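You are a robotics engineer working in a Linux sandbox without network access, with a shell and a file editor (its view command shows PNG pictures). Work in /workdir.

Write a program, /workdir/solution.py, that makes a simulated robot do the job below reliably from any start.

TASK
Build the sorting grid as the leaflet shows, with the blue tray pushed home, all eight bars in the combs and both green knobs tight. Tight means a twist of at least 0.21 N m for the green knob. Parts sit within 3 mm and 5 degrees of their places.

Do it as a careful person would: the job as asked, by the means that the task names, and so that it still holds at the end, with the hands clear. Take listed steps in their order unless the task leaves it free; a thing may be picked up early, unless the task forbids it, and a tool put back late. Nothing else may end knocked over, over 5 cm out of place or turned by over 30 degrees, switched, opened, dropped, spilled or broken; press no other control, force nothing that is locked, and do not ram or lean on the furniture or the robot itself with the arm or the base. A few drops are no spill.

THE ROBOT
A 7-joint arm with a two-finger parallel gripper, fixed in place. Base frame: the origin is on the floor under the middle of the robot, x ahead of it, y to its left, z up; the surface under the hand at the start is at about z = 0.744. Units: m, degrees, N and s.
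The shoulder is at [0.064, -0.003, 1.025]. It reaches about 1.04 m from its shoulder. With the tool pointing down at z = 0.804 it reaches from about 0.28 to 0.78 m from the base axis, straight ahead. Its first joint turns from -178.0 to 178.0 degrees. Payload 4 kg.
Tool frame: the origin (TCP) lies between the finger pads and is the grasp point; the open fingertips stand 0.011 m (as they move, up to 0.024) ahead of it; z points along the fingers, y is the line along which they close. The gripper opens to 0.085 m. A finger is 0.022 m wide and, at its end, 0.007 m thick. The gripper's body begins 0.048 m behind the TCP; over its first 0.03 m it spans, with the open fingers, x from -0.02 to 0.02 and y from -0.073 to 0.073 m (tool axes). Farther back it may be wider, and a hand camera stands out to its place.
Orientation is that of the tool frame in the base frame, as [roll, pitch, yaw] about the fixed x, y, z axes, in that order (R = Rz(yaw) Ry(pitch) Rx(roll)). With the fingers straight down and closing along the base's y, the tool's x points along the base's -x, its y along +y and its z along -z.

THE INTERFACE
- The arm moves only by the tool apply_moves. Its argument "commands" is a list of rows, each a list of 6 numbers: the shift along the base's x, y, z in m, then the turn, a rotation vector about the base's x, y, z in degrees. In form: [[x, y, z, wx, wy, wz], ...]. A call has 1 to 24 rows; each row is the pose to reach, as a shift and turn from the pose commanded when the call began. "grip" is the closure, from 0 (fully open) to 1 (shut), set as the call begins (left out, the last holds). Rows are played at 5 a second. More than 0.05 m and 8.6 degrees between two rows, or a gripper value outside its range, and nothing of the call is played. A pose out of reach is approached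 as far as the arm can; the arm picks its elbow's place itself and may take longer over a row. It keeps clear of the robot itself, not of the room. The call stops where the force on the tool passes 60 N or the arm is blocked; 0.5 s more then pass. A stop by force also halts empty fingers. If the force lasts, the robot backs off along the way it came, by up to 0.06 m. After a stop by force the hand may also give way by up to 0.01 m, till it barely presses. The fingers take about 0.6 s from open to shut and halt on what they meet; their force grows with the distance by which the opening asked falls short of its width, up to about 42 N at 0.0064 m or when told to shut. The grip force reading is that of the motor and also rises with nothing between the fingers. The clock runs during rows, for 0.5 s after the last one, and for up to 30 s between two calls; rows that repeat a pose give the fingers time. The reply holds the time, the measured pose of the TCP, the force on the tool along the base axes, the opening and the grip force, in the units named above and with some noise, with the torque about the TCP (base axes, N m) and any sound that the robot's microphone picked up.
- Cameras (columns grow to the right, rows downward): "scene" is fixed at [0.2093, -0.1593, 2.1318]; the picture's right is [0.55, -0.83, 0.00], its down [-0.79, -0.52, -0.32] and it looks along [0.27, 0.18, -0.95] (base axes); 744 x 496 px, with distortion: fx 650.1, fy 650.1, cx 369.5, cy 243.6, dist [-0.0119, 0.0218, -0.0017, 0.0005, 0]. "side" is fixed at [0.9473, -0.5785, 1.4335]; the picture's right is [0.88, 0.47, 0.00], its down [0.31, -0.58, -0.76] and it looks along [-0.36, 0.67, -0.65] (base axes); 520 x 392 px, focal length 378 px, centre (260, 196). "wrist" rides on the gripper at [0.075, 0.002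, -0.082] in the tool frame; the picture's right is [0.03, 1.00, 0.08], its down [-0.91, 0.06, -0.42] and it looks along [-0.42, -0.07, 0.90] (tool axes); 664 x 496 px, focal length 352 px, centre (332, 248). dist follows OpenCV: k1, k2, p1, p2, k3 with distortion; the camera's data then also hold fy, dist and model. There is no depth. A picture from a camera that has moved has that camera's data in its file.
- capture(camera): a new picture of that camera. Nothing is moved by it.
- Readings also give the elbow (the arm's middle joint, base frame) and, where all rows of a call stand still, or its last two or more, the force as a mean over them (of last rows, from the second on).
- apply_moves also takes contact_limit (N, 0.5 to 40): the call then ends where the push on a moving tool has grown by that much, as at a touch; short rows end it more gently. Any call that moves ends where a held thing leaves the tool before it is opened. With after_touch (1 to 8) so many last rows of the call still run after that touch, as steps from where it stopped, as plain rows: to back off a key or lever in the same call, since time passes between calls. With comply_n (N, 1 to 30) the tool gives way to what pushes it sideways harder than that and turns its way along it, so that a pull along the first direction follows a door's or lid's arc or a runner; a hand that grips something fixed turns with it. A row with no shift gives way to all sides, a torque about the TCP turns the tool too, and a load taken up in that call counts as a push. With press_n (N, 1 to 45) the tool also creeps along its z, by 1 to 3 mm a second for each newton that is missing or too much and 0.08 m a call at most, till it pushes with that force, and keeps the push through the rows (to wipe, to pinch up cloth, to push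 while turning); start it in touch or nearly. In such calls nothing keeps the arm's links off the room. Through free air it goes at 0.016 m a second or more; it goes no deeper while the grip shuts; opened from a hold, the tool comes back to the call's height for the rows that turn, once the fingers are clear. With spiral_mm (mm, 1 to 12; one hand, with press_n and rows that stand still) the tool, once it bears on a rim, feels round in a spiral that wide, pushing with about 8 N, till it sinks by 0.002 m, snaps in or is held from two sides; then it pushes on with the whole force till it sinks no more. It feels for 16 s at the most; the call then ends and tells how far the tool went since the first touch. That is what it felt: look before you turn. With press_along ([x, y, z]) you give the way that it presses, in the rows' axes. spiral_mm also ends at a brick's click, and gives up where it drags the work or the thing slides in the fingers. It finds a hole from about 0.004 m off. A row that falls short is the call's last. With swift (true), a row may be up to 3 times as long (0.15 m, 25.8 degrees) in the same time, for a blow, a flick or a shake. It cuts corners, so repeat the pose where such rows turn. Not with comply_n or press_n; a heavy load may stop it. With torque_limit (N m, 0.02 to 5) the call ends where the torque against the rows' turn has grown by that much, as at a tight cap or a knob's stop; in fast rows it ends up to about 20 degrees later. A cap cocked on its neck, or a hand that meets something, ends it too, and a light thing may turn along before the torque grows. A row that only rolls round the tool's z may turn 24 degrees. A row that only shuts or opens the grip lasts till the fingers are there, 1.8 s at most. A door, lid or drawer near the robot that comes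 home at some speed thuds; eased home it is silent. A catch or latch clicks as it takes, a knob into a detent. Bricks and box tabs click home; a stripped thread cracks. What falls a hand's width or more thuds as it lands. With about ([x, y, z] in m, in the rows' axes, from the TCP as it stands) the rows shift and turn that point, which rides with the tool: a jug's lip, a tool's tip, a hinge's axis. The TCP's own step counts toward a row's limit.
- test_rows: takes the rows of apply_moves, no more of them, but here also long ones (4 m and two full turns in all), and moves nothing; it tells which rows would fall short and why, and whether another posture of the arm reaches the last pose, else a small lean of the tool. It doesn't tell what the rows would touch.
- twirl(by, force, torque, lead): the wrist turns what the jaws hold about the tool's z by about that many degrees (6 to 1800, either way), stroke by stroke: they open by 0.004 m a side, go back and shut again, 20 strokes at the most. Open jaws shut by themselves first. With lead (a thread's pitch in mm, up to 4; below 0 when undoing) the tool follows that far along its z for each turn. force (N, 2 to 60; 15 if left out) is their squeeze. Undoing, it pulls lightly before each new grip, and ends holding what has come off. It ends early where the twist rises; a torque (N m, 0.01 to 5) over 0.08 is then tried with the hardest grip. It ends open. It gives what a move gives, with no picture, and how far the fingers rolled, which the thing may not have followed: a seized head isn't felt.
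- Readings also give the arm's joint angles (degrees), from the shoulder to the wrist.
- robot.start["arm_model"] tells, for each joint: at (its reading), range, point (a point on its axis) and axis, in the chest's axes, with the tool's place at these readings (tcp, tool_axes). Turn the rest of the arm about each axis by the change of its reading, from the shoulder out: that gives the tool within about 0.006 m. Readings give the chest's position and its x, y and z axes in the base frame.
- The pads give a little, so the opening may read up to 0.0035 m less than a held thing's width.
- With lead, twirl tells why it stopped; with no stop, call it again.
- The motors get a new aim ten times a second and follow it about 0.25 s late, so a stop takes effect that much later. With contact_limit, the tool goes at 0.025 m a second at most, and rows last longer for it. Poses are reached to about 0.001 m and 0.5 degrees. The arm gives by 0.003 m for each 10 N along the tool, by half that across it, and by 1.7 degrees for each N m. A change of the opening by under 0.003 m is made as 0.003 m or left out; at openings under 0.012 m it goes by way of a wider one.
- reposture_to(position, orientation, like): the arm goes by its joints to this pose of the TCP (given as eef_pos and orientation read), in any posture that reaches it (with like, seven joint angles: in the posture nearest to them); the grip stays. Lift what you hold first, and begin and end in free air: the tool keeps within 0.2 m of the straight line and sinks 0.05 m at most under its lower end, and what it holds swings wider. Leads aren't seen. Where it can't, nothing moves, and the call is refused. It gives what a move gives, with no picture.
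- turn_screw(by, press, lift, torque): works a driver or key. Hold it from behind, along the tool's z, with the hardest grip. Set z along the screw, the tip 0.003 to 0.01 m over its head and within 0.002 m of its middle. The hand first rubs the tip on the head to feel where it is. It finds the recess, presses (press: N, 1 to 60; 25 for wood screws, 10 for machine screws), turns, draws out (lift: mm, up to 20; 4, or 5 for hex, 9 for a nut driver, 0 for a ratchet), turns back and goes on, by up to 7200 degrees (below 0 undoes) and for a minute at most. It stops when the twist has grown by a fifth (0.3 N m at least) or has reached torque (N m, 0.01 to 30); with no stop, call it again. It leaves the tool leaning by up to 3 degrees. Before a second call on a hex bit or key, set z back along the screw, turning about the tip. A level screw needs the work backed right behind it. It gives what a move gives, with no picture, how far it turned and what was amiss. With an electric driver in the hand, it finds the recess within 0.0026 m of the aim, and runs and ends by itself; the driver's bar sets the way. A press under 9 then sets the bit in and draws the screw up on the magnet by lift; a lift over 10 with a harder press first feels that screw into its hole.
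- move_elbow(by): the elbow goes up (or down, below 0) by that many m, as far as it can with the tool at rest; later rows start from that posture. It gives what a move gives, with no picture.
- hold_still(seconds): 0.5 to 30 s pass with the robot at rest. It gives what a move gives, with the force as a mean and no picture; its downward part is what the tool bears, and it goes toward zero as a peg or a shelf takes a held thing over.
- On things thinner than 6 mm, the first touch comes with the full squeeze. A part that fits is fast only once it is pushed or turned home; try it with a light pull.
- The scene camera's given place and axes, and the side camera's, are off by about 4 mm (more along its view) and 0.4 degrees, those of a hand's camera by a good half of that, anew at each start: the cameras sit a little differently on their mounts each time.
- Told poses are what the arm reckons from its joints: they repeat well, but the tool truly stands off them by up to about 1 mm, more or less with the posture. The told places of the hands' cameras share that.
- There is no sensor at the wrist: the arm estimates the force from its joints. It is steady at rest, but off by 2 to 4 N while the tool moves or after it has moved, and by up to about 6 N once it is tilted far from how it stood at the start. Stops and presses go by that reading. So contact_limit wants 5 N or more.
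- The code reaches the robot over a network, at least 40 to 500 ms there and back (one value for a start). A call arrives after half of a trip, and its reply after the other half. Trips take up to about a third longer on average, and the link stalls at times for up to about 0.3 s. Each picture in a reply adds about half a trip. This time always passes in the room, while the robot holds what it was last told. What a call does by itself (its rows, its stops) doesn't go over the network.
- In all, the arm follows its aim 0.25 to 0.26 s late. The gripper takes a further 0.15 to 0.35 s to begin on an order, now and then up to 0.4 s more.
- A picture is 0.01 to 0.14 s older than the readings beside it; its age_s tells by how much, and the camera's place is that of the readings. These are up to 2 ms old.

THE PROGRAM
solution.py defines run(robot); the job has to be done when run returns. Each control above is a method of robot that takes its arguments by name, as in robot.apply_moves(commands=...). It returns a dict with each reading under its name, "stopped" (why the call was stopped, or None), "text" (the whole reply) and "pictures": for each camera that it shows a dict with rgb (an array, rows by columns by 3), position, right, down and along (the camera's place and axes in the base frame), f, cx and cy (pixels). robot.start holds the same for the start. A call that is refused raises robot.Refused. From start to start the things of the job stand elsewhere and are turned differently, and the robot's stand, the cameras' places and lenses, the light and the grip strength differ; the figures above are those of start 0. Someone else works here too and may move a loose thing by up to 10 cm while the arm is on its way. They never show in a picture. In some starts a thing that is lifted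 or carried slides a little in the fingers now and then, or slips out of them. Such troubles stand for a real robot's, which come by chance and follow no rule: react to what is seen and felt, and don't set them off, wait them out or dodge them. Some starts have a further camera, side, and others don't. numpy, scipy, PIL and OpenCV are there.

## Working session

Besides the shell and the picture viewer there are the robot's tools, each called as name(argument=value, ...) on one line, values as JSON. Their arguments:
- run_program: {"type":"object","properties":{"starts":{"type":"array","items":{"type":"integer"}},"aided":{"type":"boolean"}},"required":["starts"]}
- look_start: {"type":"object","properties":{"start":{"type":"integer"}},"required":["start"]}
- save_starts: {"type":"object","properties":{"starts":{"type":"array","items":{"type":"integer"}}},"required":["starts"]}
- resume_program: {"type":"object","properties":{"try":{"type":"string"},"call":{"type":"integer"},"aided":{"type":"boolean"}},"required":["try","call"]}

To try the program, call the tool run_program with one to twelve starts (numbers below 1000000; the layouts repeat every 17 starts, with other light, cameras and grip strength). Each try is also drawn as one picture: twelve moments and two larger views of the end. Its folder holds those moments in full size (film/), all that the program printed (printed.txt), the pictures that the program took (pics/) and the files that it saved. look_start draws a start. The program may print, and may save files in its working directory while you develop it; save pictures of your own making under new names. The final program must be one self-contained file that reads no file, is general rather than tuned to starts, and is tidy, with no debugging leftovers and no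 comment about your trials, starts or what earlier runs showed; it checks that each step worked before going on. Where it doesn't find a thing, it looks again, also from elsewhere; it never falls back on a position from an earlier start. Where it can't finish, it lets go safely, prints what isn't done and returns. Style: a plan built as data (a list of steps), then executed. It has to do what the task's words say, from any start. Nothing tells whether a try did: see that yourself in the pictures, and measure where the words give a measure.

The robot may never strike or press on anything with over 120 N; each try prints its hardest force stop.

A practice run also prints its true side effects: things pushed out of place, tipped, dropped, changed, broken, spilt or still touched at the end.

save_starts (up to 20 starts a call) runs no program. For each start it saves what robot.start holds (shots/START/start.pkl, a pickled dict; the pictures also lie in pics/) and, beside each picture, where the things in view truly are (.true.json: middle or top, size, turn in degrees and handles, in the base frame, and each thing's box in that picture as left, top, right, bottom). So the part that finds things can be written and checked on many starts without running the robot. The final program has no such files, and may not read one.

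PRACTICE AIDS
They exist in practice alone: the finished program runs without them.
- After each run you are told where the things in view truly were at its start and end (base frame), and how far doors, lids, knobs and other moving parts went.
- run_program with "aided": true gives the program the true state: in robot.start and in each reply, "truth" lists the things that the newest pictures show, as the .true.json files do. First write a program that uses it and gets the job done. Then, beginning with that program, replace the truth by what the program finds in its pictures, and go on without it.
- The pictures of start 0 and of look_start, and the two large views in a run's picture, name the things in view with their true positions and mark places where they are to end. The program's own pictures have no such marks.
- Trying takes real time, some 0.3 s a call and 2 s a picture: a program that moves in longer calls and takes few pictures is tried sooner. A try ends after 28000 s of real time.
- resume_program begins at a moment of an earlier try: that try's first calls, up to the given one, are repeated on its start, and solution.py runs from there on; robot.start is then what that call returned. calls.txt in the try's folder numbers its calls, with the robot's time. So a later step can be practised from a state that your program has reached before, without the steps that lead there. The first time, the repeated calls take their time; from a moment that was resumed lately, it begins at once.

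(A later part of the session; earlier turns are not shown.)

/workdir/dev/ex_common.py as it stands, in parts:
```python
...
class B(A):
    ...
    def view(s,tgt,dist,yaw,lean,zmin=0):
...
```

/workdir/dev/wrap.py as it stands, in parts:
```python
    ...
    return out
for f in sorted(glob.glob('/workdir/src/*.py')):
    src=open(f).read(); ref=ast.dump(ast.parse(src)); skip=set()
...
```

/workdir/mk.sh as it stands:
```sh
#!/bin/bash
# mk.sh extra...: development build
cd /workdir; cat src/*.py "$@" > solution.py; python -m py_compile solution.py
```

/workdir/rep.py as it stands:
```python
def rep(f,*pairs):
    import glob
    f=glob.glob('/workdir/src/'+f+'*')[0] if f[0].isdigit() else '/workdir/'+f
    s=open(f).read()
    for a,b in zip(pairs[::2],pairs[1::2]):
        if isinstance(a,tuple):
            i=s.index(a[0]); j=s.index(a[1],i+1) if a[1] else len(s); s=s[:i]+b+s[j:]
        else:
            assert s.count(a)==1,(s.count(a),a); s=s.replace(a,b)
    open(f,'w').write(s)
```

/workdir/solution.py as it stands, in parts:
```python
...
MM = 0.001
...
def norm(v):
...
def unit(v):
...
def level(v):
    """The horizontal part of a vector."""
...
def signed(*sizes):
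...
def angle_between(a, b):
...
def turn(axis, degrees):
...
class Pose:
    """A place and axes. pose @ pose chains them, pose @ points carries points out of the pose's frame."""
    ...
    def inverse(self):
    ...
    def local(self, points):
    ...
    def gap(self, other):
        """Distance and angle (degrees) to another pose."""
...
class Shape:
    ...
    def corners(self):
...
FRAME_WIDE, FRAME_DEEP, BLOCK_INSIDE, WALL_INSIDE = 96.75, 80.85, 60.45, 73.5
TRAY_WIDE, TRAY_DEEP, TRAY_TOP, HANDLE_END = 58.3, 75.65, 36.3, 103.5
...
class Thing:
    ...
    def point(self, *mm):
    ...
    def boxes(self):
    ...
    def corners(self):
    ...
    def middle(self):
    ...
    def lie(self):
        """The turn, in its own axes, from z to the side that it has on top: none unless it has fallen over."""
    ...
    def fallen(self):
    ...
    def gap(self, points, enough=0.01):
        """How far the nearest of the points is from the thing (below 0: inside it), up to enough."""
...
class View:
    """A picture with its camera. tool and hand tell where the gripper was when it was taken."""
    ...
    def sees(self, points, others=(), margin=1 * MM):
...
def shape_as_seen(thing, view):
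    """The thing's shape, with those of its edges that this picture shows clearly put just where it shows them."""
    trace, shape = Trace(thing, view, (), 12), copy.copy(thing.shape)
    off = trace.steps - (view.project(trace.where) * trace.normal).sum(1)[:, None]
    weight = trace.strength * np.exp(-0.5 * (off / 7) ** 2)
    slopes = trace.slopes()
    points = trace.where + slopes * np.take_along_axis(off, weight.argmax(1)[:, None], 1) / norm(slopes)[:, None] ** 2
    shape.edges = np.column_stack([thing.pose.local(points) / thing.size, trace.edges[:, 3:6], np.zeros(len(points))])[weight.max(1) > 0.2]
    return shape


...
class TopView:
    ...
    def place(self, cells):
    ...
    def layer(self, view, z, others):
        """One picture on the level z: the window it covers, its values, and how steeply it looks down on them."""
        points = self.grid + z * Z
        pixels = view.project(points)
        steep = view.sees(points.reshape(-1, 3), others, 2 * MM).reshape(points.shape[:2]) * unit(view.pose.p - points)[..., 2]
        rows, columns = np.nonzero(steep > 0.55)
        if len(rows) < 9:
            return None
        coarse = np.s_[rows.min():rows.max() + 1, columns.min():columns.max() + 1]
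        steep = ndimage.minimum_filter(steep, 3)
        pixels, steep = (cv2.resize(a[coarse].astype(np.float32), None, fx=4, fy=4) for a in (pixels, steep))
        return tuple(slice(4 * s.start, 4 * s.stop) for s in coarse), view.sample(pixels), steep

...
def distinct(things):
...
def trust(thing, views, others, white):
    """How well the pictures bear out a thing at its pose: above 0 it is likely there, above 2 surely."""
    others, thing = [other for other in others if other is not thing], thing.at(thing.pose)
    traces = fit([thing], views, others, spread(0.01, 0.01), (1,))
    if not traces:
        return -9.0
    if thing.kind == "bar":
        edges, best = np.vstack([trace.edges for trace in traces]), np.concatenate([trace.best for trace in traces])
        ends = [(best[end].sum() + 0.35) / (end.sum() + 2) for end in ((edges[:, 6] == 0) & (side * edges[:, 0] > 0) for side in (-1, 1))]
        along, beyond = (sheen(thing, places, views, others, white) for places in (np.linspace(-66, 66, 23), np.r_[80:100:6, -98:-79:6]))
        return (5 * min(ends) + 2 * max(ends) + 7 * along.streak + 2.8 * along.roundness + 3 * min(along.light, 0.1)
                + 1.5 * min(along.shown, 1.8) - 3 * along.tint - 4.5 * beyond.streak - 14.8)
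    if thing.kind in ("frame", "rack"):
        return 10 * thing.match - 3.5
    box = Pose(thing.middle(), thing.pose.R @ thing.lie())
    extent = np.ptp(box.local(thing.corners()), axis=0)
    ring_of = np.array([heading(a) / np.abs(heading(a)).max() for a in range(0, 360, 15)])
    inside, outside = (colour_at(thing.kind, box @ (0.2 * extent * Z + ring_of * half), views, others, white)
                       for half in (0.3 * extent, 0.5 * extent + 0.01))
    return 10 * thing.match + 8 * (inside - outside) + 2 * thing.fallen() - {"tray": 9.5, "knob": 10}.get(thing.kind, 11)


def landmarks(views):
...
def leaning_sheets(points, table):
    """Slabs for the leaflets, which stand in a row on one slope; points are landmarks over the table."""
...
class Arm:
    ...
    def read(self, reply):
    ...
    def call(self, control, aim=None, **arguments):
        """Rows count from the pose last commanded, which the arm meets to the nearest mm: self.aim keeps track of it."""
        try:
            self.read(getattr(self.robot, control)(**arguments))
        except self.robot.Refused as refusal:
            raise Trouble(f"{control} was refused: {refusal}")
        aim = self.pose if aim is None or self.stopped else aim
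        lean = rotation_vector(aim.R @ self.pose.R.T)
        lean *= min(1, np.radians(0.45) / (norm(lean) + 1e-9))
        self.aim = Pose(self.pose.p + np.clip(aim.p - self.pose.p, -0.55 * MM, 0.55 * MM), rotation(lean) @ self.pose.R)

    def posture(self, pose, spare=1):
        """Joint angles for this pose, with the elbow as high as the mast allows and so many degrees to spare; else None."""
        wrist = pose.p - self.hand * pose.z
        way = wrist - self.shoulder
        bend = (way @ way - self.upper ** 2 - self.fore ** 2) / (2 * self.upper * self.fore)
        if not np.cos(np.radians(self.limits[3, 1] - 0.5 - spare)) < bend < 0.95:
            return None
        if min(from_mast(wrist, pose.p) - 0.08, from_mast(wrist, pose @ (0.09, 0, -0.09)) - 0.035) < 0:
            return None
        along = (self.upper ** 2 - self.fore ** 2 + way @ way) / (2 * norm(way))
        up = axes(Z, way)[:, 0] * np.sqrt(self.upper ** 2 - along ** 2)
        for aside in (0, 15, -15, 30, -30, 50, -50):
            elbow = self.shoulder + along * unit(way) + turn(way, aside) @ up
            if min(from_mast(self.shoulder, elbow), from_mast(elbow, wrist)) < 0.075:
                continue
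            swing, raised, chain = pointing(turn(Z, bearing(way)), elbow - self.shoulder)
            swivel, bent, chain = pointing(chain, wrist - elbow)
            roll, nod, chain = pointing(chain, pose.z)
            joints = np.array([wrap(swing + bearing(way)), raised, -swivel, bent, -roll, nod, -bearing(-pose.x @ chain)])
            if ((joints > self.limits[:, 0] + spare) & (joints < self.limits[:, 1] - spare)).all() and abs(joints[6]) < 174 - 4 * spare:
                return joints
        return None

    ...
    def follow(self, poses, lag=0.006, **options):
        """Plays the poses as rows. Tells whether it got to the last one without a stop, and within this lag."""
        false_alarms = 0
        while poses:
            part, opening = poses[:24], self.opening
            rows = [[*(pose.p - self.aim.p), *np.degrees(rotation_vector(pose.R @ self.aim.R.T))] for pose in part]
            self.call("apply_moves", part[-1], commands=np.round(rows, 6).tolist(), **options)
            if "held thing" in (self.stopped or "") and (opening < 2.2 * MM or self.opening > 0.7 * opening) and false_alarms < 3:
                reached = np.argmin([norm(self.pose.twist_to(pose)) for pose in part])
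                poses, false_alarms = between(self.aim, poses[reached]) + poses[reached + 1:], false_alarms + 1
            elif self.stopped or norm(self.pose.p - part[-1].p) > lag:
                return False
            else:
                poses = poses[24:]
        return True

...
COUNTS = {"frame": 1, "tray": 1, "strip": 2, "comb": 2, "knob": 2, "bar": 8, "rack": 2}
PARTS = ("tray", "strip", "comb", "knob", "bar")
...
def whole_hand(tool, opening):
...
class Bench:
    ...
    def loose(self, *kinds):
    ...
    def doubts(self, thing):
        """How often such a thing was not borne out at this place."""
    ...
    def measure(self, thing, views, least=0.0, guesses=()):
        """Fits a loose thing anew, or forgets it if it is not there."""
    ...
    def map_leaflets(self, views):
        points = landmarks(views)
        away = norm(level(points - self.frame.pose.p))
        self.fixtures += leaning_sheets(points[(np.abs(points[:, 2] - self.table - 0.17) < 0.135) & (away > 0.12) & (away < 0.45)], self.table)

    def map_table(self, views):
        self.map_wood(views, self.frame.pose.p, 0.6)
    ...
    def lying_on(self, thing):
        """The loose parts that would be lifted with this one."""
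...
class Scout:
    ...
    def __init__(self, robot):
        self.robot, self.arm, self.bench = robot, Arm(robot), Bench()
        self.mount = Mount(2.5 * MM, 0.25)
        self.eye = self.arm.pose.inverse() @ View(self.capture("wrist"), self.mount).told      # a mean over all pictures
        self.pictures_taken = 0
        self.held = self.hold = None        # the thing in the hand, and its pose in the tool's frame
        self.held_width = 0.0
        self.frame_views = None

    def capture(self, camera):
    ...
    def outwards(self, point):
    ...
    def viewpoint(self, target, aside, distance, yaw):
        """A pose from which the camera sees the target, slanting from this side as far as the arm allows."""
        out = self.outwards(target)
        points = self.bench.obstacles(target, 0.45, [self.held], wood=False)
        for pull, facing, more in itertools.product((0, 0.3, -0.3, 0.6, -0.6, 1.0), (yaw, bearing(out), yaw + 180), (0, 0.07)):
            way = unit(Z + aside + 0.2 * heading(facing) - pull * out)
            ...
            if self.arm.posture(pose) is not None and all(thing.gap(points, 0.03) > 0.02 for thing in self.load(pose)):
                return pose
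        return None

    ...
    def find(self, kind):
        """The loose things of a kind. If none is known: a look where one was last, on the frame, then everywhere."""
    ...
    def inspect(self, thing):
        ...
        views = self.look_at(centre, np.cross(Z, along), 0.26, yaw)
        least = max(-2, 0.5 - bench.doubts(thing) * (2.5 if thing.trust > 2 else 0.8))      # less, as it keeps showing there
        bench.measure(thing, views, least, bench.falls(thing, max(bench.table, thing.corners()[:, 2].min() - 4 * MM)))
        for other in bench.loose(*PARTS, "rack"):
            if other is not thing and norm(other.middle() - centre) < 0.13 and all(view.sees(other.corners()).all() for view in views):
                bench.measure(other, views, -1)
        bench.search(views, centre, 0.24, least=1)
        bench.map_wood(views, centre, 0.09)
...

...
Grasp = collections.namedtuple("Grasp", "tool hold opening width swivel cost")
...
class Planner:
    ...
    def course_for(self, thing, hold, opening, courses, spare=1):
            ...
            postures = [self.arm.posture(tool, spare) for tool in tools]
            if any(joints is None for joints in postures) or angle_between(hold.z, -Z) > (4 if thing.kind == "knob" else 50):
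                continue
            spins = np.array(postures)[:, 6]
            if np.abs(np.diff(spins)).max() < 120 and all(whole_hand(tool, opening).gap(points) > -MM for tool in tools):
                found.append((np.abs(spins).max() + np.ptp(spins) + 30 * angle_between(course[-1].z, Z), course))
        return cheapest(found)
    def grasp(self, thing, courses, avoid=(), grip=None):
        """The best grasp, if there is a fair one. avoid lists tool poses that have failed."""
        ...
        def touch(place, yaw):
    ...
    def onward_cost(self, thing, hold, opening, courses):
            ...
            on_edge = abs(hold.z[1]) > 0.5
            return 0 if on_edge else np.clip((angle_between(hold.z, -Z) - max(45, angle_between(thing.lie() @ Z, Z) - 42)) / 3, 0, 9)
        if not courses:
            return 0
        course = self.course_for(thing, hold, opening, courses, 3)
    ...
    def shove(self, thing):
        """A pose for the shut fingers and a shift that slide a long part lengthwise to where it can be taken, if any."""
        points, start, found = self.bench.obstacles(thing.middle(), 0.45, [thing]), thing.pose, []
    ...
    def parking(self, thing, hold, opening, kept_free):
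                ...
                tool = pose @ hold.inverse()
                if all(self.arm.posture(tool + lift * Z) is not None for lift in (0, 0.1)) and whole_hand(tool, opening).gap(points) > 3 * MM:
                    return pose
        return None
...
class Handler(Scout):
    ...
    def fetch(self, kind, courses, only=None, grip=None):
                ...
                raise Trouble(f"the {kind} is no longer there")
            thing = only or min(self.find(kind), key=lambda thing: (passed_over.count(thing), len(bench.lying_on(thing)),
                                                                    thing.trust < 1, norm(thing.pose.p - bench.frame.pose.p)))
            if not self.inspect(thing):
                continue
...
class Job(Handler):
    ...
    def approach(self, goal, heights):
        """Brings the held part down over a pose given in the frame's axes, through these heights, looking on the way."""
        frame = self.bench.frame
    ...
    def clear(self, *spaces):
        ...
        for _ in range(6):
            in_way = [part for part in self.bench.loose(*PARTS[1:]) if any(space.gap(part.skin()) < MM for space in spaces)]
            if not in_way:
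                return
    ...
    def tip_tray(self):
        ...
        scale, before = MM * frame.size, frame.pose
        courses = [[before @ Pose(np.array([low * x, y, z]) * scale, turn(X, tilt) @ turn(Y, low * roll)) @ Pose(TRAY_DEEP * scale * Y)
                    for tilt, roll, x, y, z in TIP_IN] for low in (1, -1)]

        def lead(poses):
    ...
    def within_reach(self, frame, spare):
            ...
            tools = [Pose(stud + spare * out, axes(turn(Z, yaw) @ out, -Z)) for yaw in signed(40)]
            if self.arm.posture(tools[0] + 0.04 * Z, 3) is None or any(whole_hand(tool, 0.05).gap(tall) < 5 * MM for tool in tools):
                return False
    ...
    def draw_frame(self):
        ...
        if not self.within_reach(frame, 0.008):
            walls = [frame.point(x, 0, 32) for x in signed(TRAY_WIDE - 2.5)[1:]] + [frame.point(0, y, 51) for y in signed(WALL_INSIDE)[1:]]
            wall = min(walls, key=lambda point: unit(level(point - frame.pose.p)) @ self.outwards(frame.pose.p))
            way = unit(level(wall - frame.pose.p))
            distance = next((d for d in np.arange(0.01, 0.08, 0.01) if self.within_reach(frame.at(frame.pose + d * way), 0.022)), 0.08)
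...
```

```bash
cd /workdir && g(){ grep -h -F -B$3 -A$4 -- "$2" src/$1*.py ; echo ---; }; g "" "points > boxes" 1 2; g 34 "steep = view.sees" 0 1; g 34 "pairs = np.array([(m.q" 0 2; g 50 "self.things += [thing" 1 1; g 55 "along = (self.outwards" 0 1; g 60 ":2] > np.array([74" 3 5; g 60 "cost += squeeze" 0 6; g 60 "if whole_hand(rest" 1 1;  g 60 "spots = level(bench.frame.pose @" 0 11; g 70 "beside = [other" 0 1; g 70 "self.unconfirmed = []" 3 1; grep -n "seen\b\|hand\b\|\bnew\b\|\btried\b" src/34*.py src/60*.py src/50*.py | cut -c1-110
```

```text
        boxes, points = self.boxes(), self.pose.local(points)
        points = points[((points > boxes[..., 0].min(0) - enough) & (points < boxes[..., 1].max(0) + enough)).all(1),
                        None]
        return np.maximum(boxes[..., 0] - points, points - boxes[..., 1]).max(2).min(initial=enough)
---
        steep = view.sees(points.reshape(-1, 3), others,
                          2 * MM).reshape(points.shape[:2]) * unit(view.pose.p - points)[..., 2]
---
            pairs = np.array([(m.queryIdx, m.trainIdx) for m in matcher.match(looks, other_looks) if m.distance < 250],
                             int)
            a, b = rays[pairs.reshape(-1, 2)[:, 0]], other_rays[pairs.reshape(-1, 2)[:, 1]]
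---
            found = sorted((thing for thing in found if thing.trust > least), key=lambda thing: -thing.trust)
            self.things += [thing
                            for thing in distinct(known + found) if thing not in known][:COUNTS[kind] - len(known)]
---
        along = (self.outwards(centre) if thing.kind == "knob" else thing.pose.y
                 if thing.kind == "tray" else thing.pose.x)
---
        points, width, lie = self.bench.obstacles(thing.middle(), 0.3, [thing]), grip.width * scale, thing.lie()
        if thing.kind == "strip" and not thing.fallen():
            points = points[(np.abs((points - thing.middle()) @ thing.pose.R)[:,
                                                                              :2] > np.array([74, 21]) * scale).any(1)]

        def touch(place, yaw):
            return Pose(np.array(place) * scale, lie @ axes(heading(yaw), -Z))

        @functools.lru_cache(None)
---
                cost += squeeze + abs(joints[6]) / 180 + 4 * sum(norm(tool.p - other.p) < 0.012
                                                                 and tool.gap(other)[1] < 25 for other in avoid)
                if cost < least and not skew:
                    cost += onward_cost(place, yaw, pitch)
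                if cost < least:
                    best, least = (Grasp(tool, (touch(place, yaw) @ pads).inverse(), opening, width, bool(skew), cost),
                                   cost)
---
            rest += (bench.table + floor - thing.at(rest).corners()[:, 2].min()) * Z
            if whole_hand(rest @ hold.inverse(),
                          opening).corners()[:, 2].min() < bench.table + floor + 2 * MM and tilt < tilts[-1]:
---
        spots = level(bench.frame.pose @ np.array([(x, y, 0) for x, y in itertools.product(np.arange(-0.46, 0.47, 0.02),
                                                                                           repeat=2)]))
        skin = level(np.vstack([thing.at(pose).skin()[::14] for pose in (rest, Pose())]))
        for spot, room in zip(spots, tree.query(spots)[0]):
            reach = norm(level(spot - self.arm.shoulder))
            for yaw in range(0, 360, 30) if room > 0.015 and 0.28 < reach < 0.68 else ():
                place = upright(spot, bearing(bench.frame.pose.x) + yaw)
                around = tree.query(place @ skin, distance_upper_bound=0.05)[0].min()
                if around > 0.006 and bench.on_table(thing.at(place)):
                    found.append((norm(level(spot - thing.pose.p)) - 20 * min(around, 0.025)
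                                  - 8 * min(around, 0.045) + abs(reach - 0.48), place @ rest))
        return [pose for _, pose in sorted(found, key=lambda pair: pair[0])]
---
        beside = [other
                  for other in self.bench.loose(*PARTS) if other is not thing and thing.gap(other.skin(), 0.03) < 0.02]
---
    def __init__(self, robot):
        super().__init__(robot)
        self.failed, self.passed_over, self.held_shape = [], [], None
        self.unconfirmed = []       # where a thing didn't show just before a grasp; if it is found there again, it is there

---
src/34_find.py:38:    """A square of the table as seen from straight above, put together from pictures."""
src/34_find.py:212:    hub, top = (colour_at("knob", knob.point(0, 0, z)[None], seen, hiding, white)
src/34_find.py:213:                for z, seen, hiding in ((-1, views, [knob]), (20, above, [])))
src/34_find.py:219:    tried, table = [rough.at(pose) for pose in poses], bench.table
src/34_find.py:223:    for thing in tried:
src/34_find.py:229:    best = max(tried, key=lambda thing: thing.match - 25 * sunk(thing, table) - 0.04 * thin
src/34_find.py:239:    tried = []
src/34_find.py:243:            tried.append(Thing("frame", pose, size))
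src/34_find.py:244:            fit(tried[-1:], shown, (), STANDING, (8, 5, 3, 2, 1.5), resize=True)
src/34_find.py:245:    best = max(tried, key=lambda thing: thing.match * (abs(thing.size - 1) < 0.15), default
src/34_find.py:247:        raise Trouble("the frame is not to be seen")
src/34_find.py:252:    """The frame's rough pose in new pictures, from how it looked in old ones, when its pos
src/34_find.py:299:    """The mean likeness of the colour seen at these points."""
src/34_find.py:300:    seen = [(view, points[view.sees(points, others, 0.0)]) for view in views]
src/34_find.py:301:    found = [likeness(kind, view.sample(view.project(shown)), white) for view, shown in see
src/60_grasp.py:73:            if np.abs(np.diff(spins)).max() < 120 and all(whole_hand(tool, opening).gap(poi
src/60_grasp.py:125:        A fallen part is best taken with the hand leaning against the turn that will right
src/60_grasp.py:160:            tool += (thing.corners()[:, 2].min() + 2 * MM - whole_hand(tool, SHUT).corners
src/60_grasp.py:168:        """A free pose for a held part, if any: as nearly upright as the hand can lean; on
src/60_grasp.py:176:            if whole_hand(rest @ hold.inverse(),
src/60_grasp.py:184:                       for lift in (0, 0.1)) and whole_hand(tool, opening).gap(points) > 3
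src/60_grasp.py:205:        """The cost of how close the open hand comes to other things."""
src/60_grasp.py:206:        if min(whole_hand(tool, w).corners()[:, 2].min() for w in (opening, width)) < self
src/60_grasp.py:210:        gap = whole_hand(tool + 1.5 * MM * Z, opening).gap(near, 3 * MM) / MM
src/60_grasp.py:211:        high = -1 if gap < -2.5 else whole_hand(tool, opening).gap(points[~low], 10 * MM) 
src/50_bench.py:10:def whole_hand(tool, opening):
src/50_bench.py:11:    return Thing("hand", tool, shape=hand_shape(round(min(opening, FULL_OPENING), 3), True)
src/50_bench.py:86:        """A bar looks the same all along, so places along its own line are tried too."""
```

```bash
cd /workdir && cat > dev/tidy.py <<'E'
import sys,glob; sys.path.insert(0,'/workdir')
from rep import rep
f=[x for x in glob.glob('/workdir/src/*.py') if 'points > boxes' in open(x).read()][0].split('/')[-1][:2]
rep(f,("        points = points[((points > boxes","        return np.maximum(boxes"),
"""        low, high = boxes[..., 0].min(0) - enough, boxes[..., 1].max(0) + enough
        points = points[((points > low) & (points < high)).all(1), None]
""")
rep('30',("    shape.edges = np.column_stack([thing.pose.local(points)","    return shape"),
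"""    edges = np.column_stack([thing.pose.local(points) / thing.size, trace.edges[:, 3:6], np.zeros(len(points))])
    shape.edges = edges[weight.max(1) > 0.2]
""")
rep('34',("        steep = view.sees(points.reshape","        rows, columns = np.nonzero(steep"),
"""        shown = view.sees(points.reshape(-1, 3), others, 2 * MM).reshape(points.shape[:2])
        steep = shown * unit(view.pose.p - points)[..., 2]
""",
"""    return 10 * thing.match + 8 * (inside - outside) + 2 * thing.fallen() - {"tray": 9.5, "knob": 10}.get(thing.kind,
                                                                                                          11)
""","""    par = {"tray": 9.5, "knob": 10}.get(thing.kind, 11)
    return 10 * thing.match + 8 * (inside - outside) + 2 * thing.fallen() - par
""",
("            pairs = np.array([(m.queryIdx","            a, b = rays[pairs"),
"""            matches = matcher.match(looks, other_looks)
            pairs = np.array([(m.queryIdx, m.trainIdx) for m in matches if m.distance < 250], int)
""")
rep('50',"""            self.things += [thing
                            for thing in distinct(known + found) if thing not in known][:COUNTS[kind] - len(known)]
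""","""            added = [thing for thing in distinct(known + found) if thing not in known]
            self.things += added[:COUNTS[kind] - len(known)]
""",
"""        self.fixtures += leaning_sheets(points[(np.abs(points[:, 2] - self.table - 0.17) < 0.135)
                                               & (away > 0.12) & (away < 0.45)], self.table)
""","""        aloft = np.abs(points[:, 2] - self.table - 0.17) < 0.135
        self.fixtures += leaning_sheets(points[aloft & (away > 0.12) & (away < 0.45)], self.table)
""")
rep('55',"""        along = (self.outwards(centre) if thing.kind == "knob" else thing.pose.y
                 if thing.kind == "tray" else thing.pose.x)
""","""        along = {"knob": self.outwards(centre), "tray": thing.pose.y}.get(thing.kind, thing.pose.x)
""",
"""        least = max(-2, 0.5
                    - bench.doubts(thing) * (2.5 if thing.trust > 2 else 0.8))      # less, as it keeps showing there
""","""        # Less is asked of a thing that keeps showing at the same place.
        least = max(-2, 0.5 - bench.doubts(thing) * (2.5 if thing.trust > 2 else 0.8))
""",
("            if other is not thing and norm(other.middle() - centre) < 0.13","                bench.measure(other, views, -1)"),
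"""            if (other is not thing and norm(other.middle() - centre) < 0.13
                    and all(view.sees(other.corners()).all() for view in views)):
""",
"""        self.eye = self.arm.pose.inverse() @ View(self.capture("wrist"),
                                                  self.mount).told      # a mean over all pictures
""","""        # The hand camera's pose in the tool's axes, kept as a mean over all pictures.
        self.eye = self.arm.pose.inverse() @ View(self.capture("wrist"), self.mount).told
""")
rep('60',"""            if any(joints is None
                   for joints in postures) or angle_between(hold.z, -Z) > (4 if thing.kind == "knob" else 50):
""","""            if (any(joints is None for joints in postures)
                    or angle_between(hold.z, -Z) > (4 if thing.kind == "knob" else 50)):
""",
("            if np.abs(np.diff(spins)).max() < 120 and","                found.append((np.abs(spins)"),
"""            if (np.abs(np.diff(spins)).max() < 120
                    and all(whole_hand(tool, opening).gap(points) > -MM for tool in tools)):
""",
("            points = points[(np.abs((points - thing.middle())","\n        def touch("),
"""            offsets = np.abs((points - thing.middle()) @ thing.pose.R)
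            points = points[(offsets[:, :2] > np.array([74, 21]) * scale).any(1)]
""",
("                cost += squeeze + abs(joints[6])","                if cost < least and not skew"),
"""                repeats = sum(norm(tool.p - other.p) < 0.012 and tool.gap(other)[1] < 25 for other in avoid)
                cost += squeeze + abs(joints[6]) / 180 + 4 * repeats
""",
"""                    best, least = (Grasp(tool, (touch(place, yaw) @ pads).inverse(), opening, width, bool(skew), cost),
                                   cost)
""","""                    best = Grasp(tool, (touch(place, yaw) @ pads).inverse(), opening, width, bool(skew), cost)
                    least = cost
""",
"""            return 0 if on_edge else np.clip((angle_between(hold.z, -Z)
                                              - max(45, angle_between(thing.lie() @ Z, Z) - 42)) / 3, 0, 9)
""","""            excess = angle_between(hold.z, -Z) - max(45, angle_between(thing.lie() @ Z, Z) - 42)
            return 0 if on_edge else np.clip(excess / 3, 0, 9)
""",
("            if whole_hand(rest @ hold.inverse(),","                continue"),
"""            lowest = whole_hand(rest @ hold.inverse(), opening).corners()[:, 2].min()
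            if lowest < bench.table + floor + 2 * MM and tilt < tilts[-1]:
""",
("                if all(self.arm.posture(tool + lift * Z) is not None\n","                    return pose"),
"""                if (all(self.arm.posture(tool + lift * Z) is not None for lift in (0, 0.1))
                        and whole_hand(tool, opening).gap(points) > 3 * MM):
""",
("        spots = level(bench.frame.pose @ np.array([(x, y, 0)","        skin = level("),
"""        grid = itertools.product(np.arange(-0.46, 0.47, 0.02), repeat=2)
        spots = level(bench.frame.pose @ np.array([(x, y, 0) for x, y in grid]))
""",
"a shift that slide a long part lengthwise to where it can be taken, if any.","a shift that slide a long part endways to where it can be taken, if any.")
rep('70',("            thing = only or min(self.find(kind),","norm(thing.pose.p - bench.frame.pose.p)))"),
"""            thing = only or min(self.find(kind), key=lambda thing: (
                passed_over.count(thing), len(bench.lying_on(thing)), thing.trust < 1,
                """,
"""        beside = [other
                  for other in self.bench.loose(*PARTS) if""","""        beside = [other for other in self.bench.loose(*PARTS)
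                  if""",
"""        self.unconfirmed = []       # where a thing didn't show just before a grasp; if it is found there again, it is there
""","""        # Where a thing didn't show just before a grasp. If it is found there again, it is there.
        self.unconfirmed = []
""")
rep('40',"which the arm meets to the nearest mm: self.aim keeps track of it.","which the arm meets to the nearest mm: self.aim tracks it.",
"Joint angles for this pose, with the elbow as high as the mast allows and so many degrees to spare; else None.",
"Joint angles for this pose, if any: the elbow as high as the mast allows, and so many degrees to spare.")
rep('80',"Brings the held part down over a pose given in the frame's axes, through these heights, looking on the way.",
"Brings the held part down over a pose in the frame's axes, through these heights, looking on the way.",
("            if self.arm.posture(tools[0] + 0.04 * Z, 3) is None or","                return False"),
"""            if (self.arm.posture(tools[0] + 0.04 * Z, 3) is None
                    or any(whole_hand(tool, 0.05).gap(tall) < 5 * MM for tool in tools)):
""",
("            walls = [frame.point(x, 0, 32)","            wall = min(walls"),
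"""            walls = [frame.point(x, 0, 32) for x in signed(TRAY_WIDE - 2.5)[1:]]
            walls += [frame.point(0, y, 51) for y in signed(WALL_INSIDE)[1:]]
""",
"""            in_way = [part
                      for part in self.bench.loose(*PARTS[1:]) if""","""            in_way = [part for part in self.bench.loose(*PARTS[1:])
                      if""",
"""        courses = [[before @ Pose(np.array([low * x, y, z]) * scale,
                                  turn(X, tilt) @ turn(Y, low * roll)) @ Pose(TRAY_DEEP * scale * Y)
""","""        courses = [[before @ Pose(np.array([low * x, y, z]) * scale, turn(X, tilt) @ turn(Y, low * roll))
                    @ Pose(TRAY_DEEP * scale * Y)
""")
E
python dev/tidy.py && ./mk.sh && awk 'length>120' solution.py; python dev/unused.py; grep -n "par\b" solution.py | head -4; grep -n -A22 "def twirl" solution.py; grep -n "FIRM_TWIST" solution.py; grep -n -B3 -A3 "shown = view.sees(points.reshape" solution.py
```

```text
        """Whether the hand can come straight down on the studs and turn there, even if they were so much farther off."""
unused def __matmul__ 94
unused def __add__ 99
959:    par = {"tray": 9.5, "knob": 10}.get(thing.kind, 11)
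960:    return 10 * thing.match + 8 * (inside - outside) + 2 * thing.fallen() - par
1135:    def twirl(self, degrees):
1136-        """Screws down what is between the fingers, and returns the twist that stopped it, if any."""
1137-        self.call("twirl", by=degrees, force=15, torque=FIRM_TWIST, lead=THREAD_LEAD)
1138-        slipped_at = re.search(r"([\d.]+) N m", self.stopped or "")
1139-        return float(slipped_at[1]) if slipped_at else FIRM_TWIST * ("torque" in (self.stopped or ""))
1140-
1141-    def grip(self, opening):
1142-        self.call("apply_moves", self.aim, commands=[[0.0] * 6] * 3, grip=closure(opening))
1143-
1144-
1145-# ---------------------------------------------------------------------------- what is known of the bench
1146-
1147-COUNTS = {"frame": 1, "tray": 1, "strip": 2, "comb": 2, "knob": 2, "bar": 8, "rack": 2}
1148-PARTS = ("tray", "strip", "comb", "knob", "bar")
1149-BOARD_TOP = 7.8 * MM
1150-
1151-
1152-def whole_hand(tool, opening):
1153-    return Thing("hand", tool, shape=hand_shape(round(min(opening, FULL_OPENING), 3), True))
1154-
1155-
1156-class Bench:
1157-    """The things found so far. Fixtures and wood (points on boards and cardboard) are only kept clear of."""
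1008:THREAD_LEAD, FIRM_TWIST = 1.25, 0.5     # mm and N m: well over the 0.21 N m asked for, as the wrist only estimates it
1137:        self.call("twirl", by=degrees, force=15, torque=FIRM_TWIST, lead=THREAD_LEAD)
1139:        return float(slipped_at[1]) if slipped_at else FIRM_TWIST * ("torque" in (self.stopped or ""))
2274:            tight = arm.twirl(720) > 0.75 * FIRM_TWIST
679-        """One picture on the level z: the window it covers, its values, and how steeply it looks down on them."""
680-        points = self.grid + z * Z
681-        pixels = view.project(points)
682:        shown = view.sees(points.reshape(-1, 3), others, 2 * MM).reshape(points.shape[:2])
683-        steep = shown * unit(view.pose.p - points)[..., 2]
684-        rows, columns = np.nonzero(steep > 0.55)
685-        if len(rows) < 9:
```

```bash
cd /workdir && python - <<'E'
from rep import rep
rep('80',"Whether the hand can come straight down on the studs and turn there, even if they were so much farther off.","Whether the hand can come straight down on the studs and turn there, even were they so much farther off.")
E
./mk.sh; sed -n 676,695p solution.py; wc -l solution.py; md5sum solution.py
```

```text
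        cv2.fillConvexPoly(image, cv2.convexHull(self.cells(thing.corners()).round().astype(np.int32)), value)

    def layer(self, view, z, others):
        """One picture on the level z: the window it covers, its values, and how steeply it looks down on them."""
        points = self.grid + z * Z
        pixels = view.project(points)
        shown = view.sees(points.reshape(-1, 3), others, 2 * MM).reshape(points.shape[:2])
        steep = shown * unit(view.pose.p - points)[..., 2]
        rows, columns = np.nonzero(steep > 0.55)
        if len(rows) < 9:
            return None
        coarse = np.s_[rows.min():rows.max() + 1, columns.min():columns.max() + 1]
        steep = ndimage.minimum_filter(steep, 3)
        pixels, steep = (cv2.resize(a[coarse].astype(np.float32), None, fx=4, fy=4) for a in (pixels, steep))
        return tuple(slice(4 * s.start, 4 * s.stop) for s in coarse), view.sample(pixels), steep

    def colours(self, views, z, white, others=()):
        weight = np.full((self.count, self.count, 1), 1e-6, np.float32)
        total = weight * white
        for window, rgb, steep in filter(None, (self.layer(view, z, others) for view in views)):
2337 solution.py
73afdaf25a89453a323a109bc85a3c49  solution.py
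```

run_program(starts=[150,151,152,153], aided=false)

```text
start 150: the program ran to its end; ended at 1230 s after 520 calls; force stops 0; side effects: none; picture: runs/028_start150/film.png
truly, at the start (base frame, m): brown grid frame middle [0.517, -0.081, 0.785], turned -85.0 degrees; blue catch tray middle [0.343, -0.108, 0.76], turned -1.0 degrees; black comb middle [0.321, 0.157, 0.759], turned -179.0 degrees; yellow clamp strip middle [0.415, 0.11, 0.763], turned 1.0 degrees; grid bar middle [0.317, 0.285, 0.748], turned -7.0 degrees; grid bar middle [0.546, 0.157, 0.764], turned 97.0 degrees; grid bar middle [0.588, 0.162, 0.764], turned 97.0 degrees; grid bar middle [0.689, 0.177, 0.752], turned 175.0 degrees; black comb middle [0.302, -0.426, 0.759], turned -2.0 degrees; yellow clamp strip middle [0.41, -0.298, 0.763], turned -175.0 degrees; grid bar middle [0.648, -0.197, 0.748], turned -85.0 degrees; grid bar middle [0.532, -0.31, 0.764], turned -89.0 degrees; grid bar middle [0.495, -0.422, 0.757], turned 78.0 degrees; grid bar middle [0.681, -0.369, 0.748], turned 56.0 degrees; green knob middle [0.436, 0.264, 0.752], turned 87.0 degrees; green knob middle [0.55, -0.423, 0.752], turned -154.0 degrees
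truly, at the end (base frame, m): brown grid frame middle [0.517, -0.081, 0.785], turned -85.0 degrees; blue catch tray middle [0.499, -0.085, 0.769], turned -85.0 degrees; black comb middle [0.524, -0.164, 0.801], turned -85.0 degrees; yellow clamp strip middle [0.524, -0.163, 0.816], turned -85.0 degrees; grid bar middle [0.455, -0.086, 0.804], turned -85.0 degrees; grid bar middle [0.544, -0.077, 0.804], turned -85.0 degrees; grid bar middle [0.526, -0.079, 0.804], turned -85.0 degrees; grid bar middle [0.508, -0.081, 0.804], turned -85.0 degrees; black comb middle [0.51, 0.001, 0.801], turned 95.0 degrees; yellow clamp strip middle [0.51, 0.001, 0.816], turned 95.0 degrees; grid bar middle [0.58, -0.075, 0.804], turned -85.0 degrees; grid bar middle [0.562, -0.076, 0.804], turned -85.0 degrees; grid bar middle [0.472, -0.083, 0.804], turned 95.0 degrees; grid bar middle [0.49, -0.081, 0.804], turned 95.0 degrees; green knob middle [0.509, 0.009, 0.833], turned 27.0 degrees; green knob middle [0.525, -0.172, 0.833], turned -129.0 degrees
The sorting grid is built.

start 151: the program ran to its end; ended at 1220 s after 520 calls; force stops 0; side effects: none; picture: runs/028_start151/film.png
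truly, at the start (base frame, m): brown grid frame middle [0.566, 0.39, 0.782], turned 143.0 degrees; blue catch tray middle [0.401, 0.247, 0.757], turned 42.0 degrees; black comb middle [0.231, 0.411, 0.755], turned 42.0 degrees; yellow clamp strip middle [0.315, 0.436, 0.758], turned 55.0 degrees; grid bar middle [0.668, 0.191, 0.762], turned 137.0 degrees; grid bar middle [0.216, 0.584, 0.745], turned -154.0 degrees; grid bar middle [0.728, 0.256, 0.762], turned 137.0 degrees; grid bar middle [0.367, 0.691, 0.745], turned 10.0 degrees; black comb middle [0.559, 0.087, 0.755], turned 58.0 degrees; yellow clamp strip middle [0.584, 0.137, 0.758], turned -121.0 degrees; grid bar middle [0.344, 0.505, 0.762], turned 138.0 degrees; grid bar middle [0.374, 0.538, 0.762], turned 138.0 degrees; grid bar middle [0.777, 0.068, 0.745], turned 75.0 degrees; grid bar middle [0.433, 0.605, 0.762], turned 138.0 degrees; green knob middle [0.168, 0.38, 0.749], turned 153.0 degrees; green knob middle [0.675, -0.039, 0.749], turned 32.0 degrees
truly, at the end (base frame, m): brown grid frame middle [0.566, 0.389, 0.782], turned 143.0 degrees; blue catch tray middle [0.577, 0.404, 0.766], turned 143.0 degrees; black comb middle [0.632, 0.339, 0.799], turned -37.0 degrees; yellow clamp strip middle [0.499, 0.439, 0.814], turned 143.0 degrees; grid bar middle [0.593, 0.426, 0.802], turned 143.0 degrees; grid bar middle [0.527, 0.339, 0.802], turned 143.0 degrees; grid bar middle [0.604, 0.44, 0.802], turned 143.0 degrees; grid bar middle [0.55, 0.368, 0.802], turned -37.0 degrees; black comb middle [0.499, 0.439, 0.799], turned 143.0 degrees; yellow clamp strip middle [0.632, 0.339, 0.814], turned -37.0 degrees; grid bar middle [0.571, 0.397, 0.802], turned -37.0 degrees; grid bar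 middle [0.582, 0.411, 0.802], turned -37.0 degrees; grid bar middle [0.539, 0.354, 0.802], turned -37.0 degrees; grid bar middle [0.56, 0.382, 0.802], turned -37.0 degrees; green knob middle [0.493, 0.444, 0.83], turned -99.0 degrees; green knob middle [0.639, 0.335, 0.83], turned -131.0 degrees
The sorting grid is built.

start 152: the program ran to its end; ended at 1283 s after 569 calls; force stops 0; side effects: none; picture: runs/028_start152/film.png
truly, at the start (base frame, m): brown grid frame middle [0.514, -0.2, 0.775], turned 84.0 degrees; blue catch tray middle [0.335, -0.199, 0.752], turned -3.0 degrees; black comb middle [0.304, 0.049, 0.752], turned 168.0 degrees; yellow clamp strip middle [0.375, -0.002, 0.756], turned 10.0 degrees; grid bar middle [0.446, 0.059, 0.741], turned -109.0 degrees; grid bar middle [0.575, 0.121, 0.741], turned -7.0 degrees; grid bar middle [0.557, 0.025, 0.756], turned 71.0 degrees; grid bar middle [0.596, 0.011, 0.756], turned 71.0 degrees; black comb middle [0.268, -0.386, 0.752], turned -16.0 degrees; yellow clamp strip middle [0.358, -0.377, 0.756], turned 145.0 degrees; grid bar middle [0.405, -0.587, 0.741], turned -24.0 degrees; grid bar middle [0.501, -0.392, 0.755], turned 103.0 degrees; grid bar middle [0.47, -0.53, 0.741], turned 170.0 degrees; grid bar middle [0.554, -0.434, 0.756], turned 81.0 degrees; green knob middle [0.372, 0.159, 0.745], turned -144.0 degrees; green knob middle [0.329, -0.475, 0.753], turned -65.0 degrees
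truly, at the end (base frame, m): brown grid frame middle [0.514, -0.199, 0.775], turned 84.0 degrees; blue catch tray middle [0.53, -0.202, 0.76], turned 84.0 degrees; black comb middle [0.507, -0.274, 0.79], turned -96.0 degrees; yellow clamp strip middle [0.507, -0.275, 0.804], turned -96.0 degrees; grid bar middle [0.523, -0.2, 0.793], turned 85.0 degrees; grid bar middle [0.457, -0.193, 0.793], turned -96.0 degrees; grid bar middle [0.539, -0.203, 0.793], turned -96.0 degrees; grid bar middle [0.556, -0.204, 0.793], turned -96.0 degrees; black comb middle [0.522, -0.124, 0.79], turned 84.0 degrees; yellow clamp strip middle [0.522, -0.124, 0.804], turned 85.0 degrees; grid bar middle [0.474, -0.195, 0.793], turned -96.0 degrees; grid bar middle [0.572, -0.207, 0.793], turned 84.0 degrees; grid bar middle [0.507, -0.198, 0.793], turned 84.0 degrees; grid bar middle [0.49, -0.197, 0.793], turned 85.0 degrees; green knob middle [0.506, -0.282, 0.818], turned 32.0 degrees; green knob middle [0.522, -0.117, 0.818], turned -106.0 degrees
Trouble: the bar slipped out of the fingers
Trouble: the bar slipped out of the fingers
Trouble: the bar slipped out of the fingers
The sorting grid is built.

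start 153: the program ran to its end; ended at 1323 s after 580 calls; force stops 0; side effects: none; picture: runs/028_start153/film.png
truly, at the start (base frame, m): brown grid frame middle [0.624, 0.186, 0.783], turned -52.0 degrees; blue catch tray middle [0.507, 0.076, 0.761], turned 45.0 degrees; black comb middle [0.299, 0.202, 0.76], turned -147.0 degrees; yellow clamp strip middle [0.356, 0.243, 0.764], turned 11.0 degrees; grid bar middle [0.471, 0.294, 0.754], turned 102.0 degrees; grid bar middle [0.299, 0.397, 0.75], turned 26.0 degrees; grid bar middle [0.386, 0.385, 0.754], turned 40.0 degrees; grid bar middle [0.584, 0.501, 0.75], turned -104.0 degrees; black comb middle [0.643, -0.151, 0.76], turned 41.0 degrees; yellow clamp strip middle [0.672, -0.098, 0.764], turned 35.0 degrees; grid bar middle [0.752, 0.105, 0.75], turned 30.0 degrees; grid bar middle [0.774, -0.256, 0.75], turned -143.0 degrees; grid bar middle [0.799, -0.134, 0.75], turned -55.0 degrees; grid bar middle [0.91, 0.041, 0.75], turned 121.0 degrees; green knob middle [0.38, 0.12, 0.754], turned -79.0 degrees; green knob middle [0.543, -0.064, 0.754], turned -128.0 degrees
truly, at the end (base frame, m): brown grid frame middle [0.624, 0.186, 0.783], turned -52.0 degrees; blue catch tray middle [0.611, 0.176, 0.769], turned -52.0 degrees; black comb middle [0.67, 0.128, 0.798], turned -52.0 degrees; yellow clamp strip middle [0.578, 0.245, 0.812], turned 128.0 degrees; grid bar middle [0.656, 0.211, 0.801], turned -52.0 degrees; grid bar middle [0.593, 0.16, 0.801], turned -52.0 degrees; grid bar middle [0.643, 0.202, 0.801], turned -52.0 degrees; grid bar middle [0.63, 0.193, 0.801], turned 128.0 degrees; black comb middle [0.578, 0.245, 0.798], turned 128.0 degrees; yellow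 clamp strip middle [0.67, 0.128, 0.812], turned -52.0 degrees; grid bar middle [0.669, 0.221, 0.801], turned -52.0 degrees; grid bar middle [0.58, 0.152, 0.801], turned 128.0 degrees; grid bar middle [0.604, 0.172, 0.801], turned -52.0 degrees; grid bar middle [0.617, 0.183, 0.801], turned -52.0 degrees; green knob middle [0.674, 0.122, 0.826], turned 174.0 degrees; green knob middle [0.574, 0.251, 0.826], turned -157.0 degrees
Trouble: the strip slipped out of the fingers
Trouble: the strip slipped out of the fingers
The sorting grid is built.
```

View /workdir/runs/028_start152/film.png

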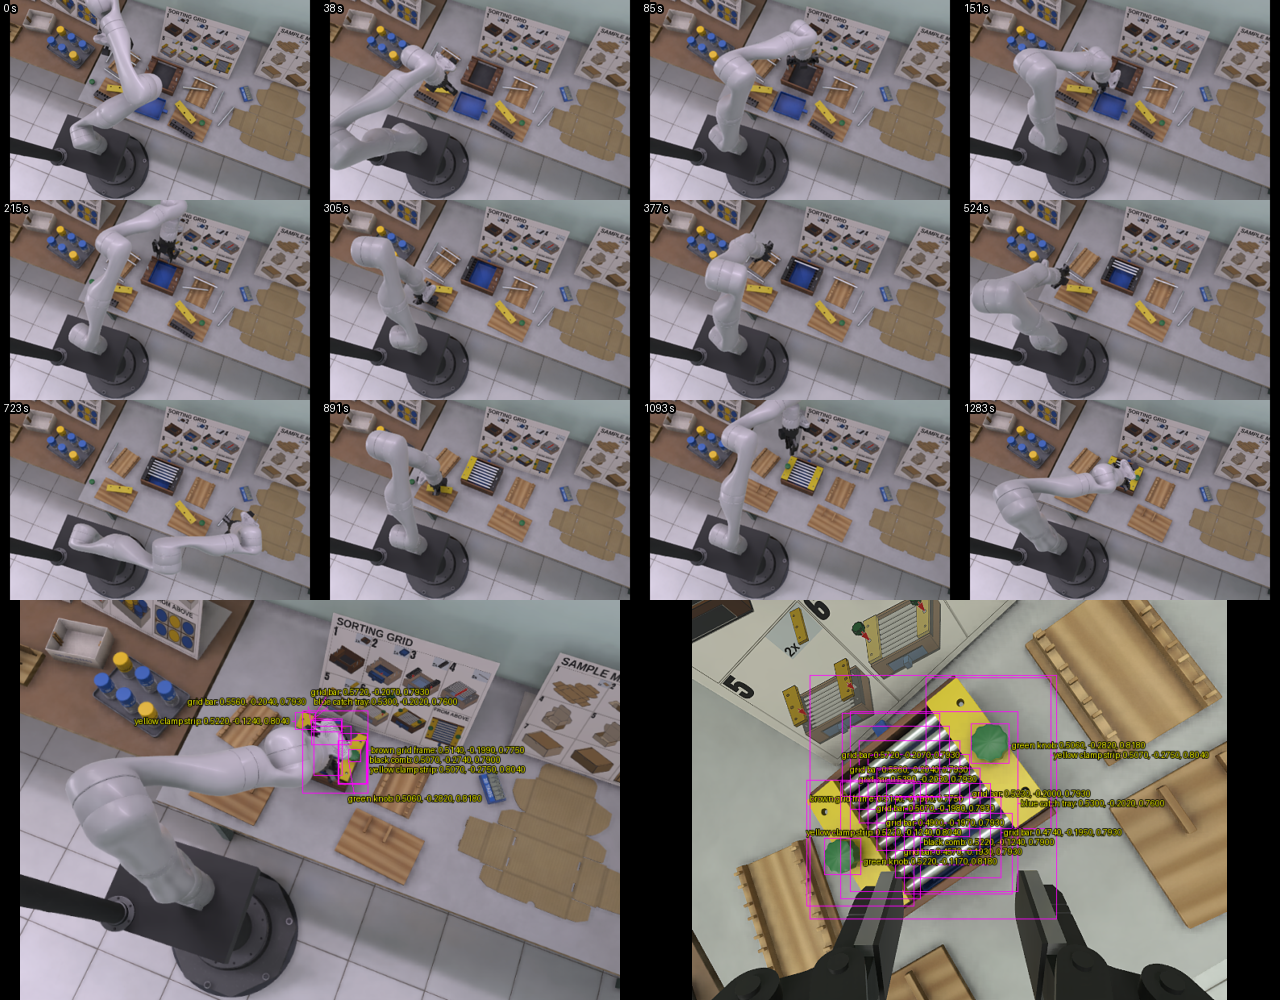

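```bash
cd /workdir && ls runs/028_start152 runs/028_start152/film; grep -h -i twirl runs/028_start15[02]/calls.txt | cut -c1-260
```

```text
runs/028_start152:
calls.txt
film
film.png
pics
printed.txt
solution.py

runs/028_start152/film:
00_0s.png
01_38s.png
02_85s.png
03_151s.png
04_215s.png
05_305s.png
06_377s.png
07_524s.png
08_723s.png
09_891s.png
10_1093s.png
11_1283s.png
474 921.9 s twirl
477 984.4 s twirl
479 1026.1 s twirl
507 1101.8 s twirl
510 1164.9 s twirl
512 1216.8 s twirl
528 975.0 s twirl
531 1036.5 s twirl
533 1088.9 s twirl
558 1150.0 s twirl
561 1211.0 s twirl
563 1273.0 s twirl
```

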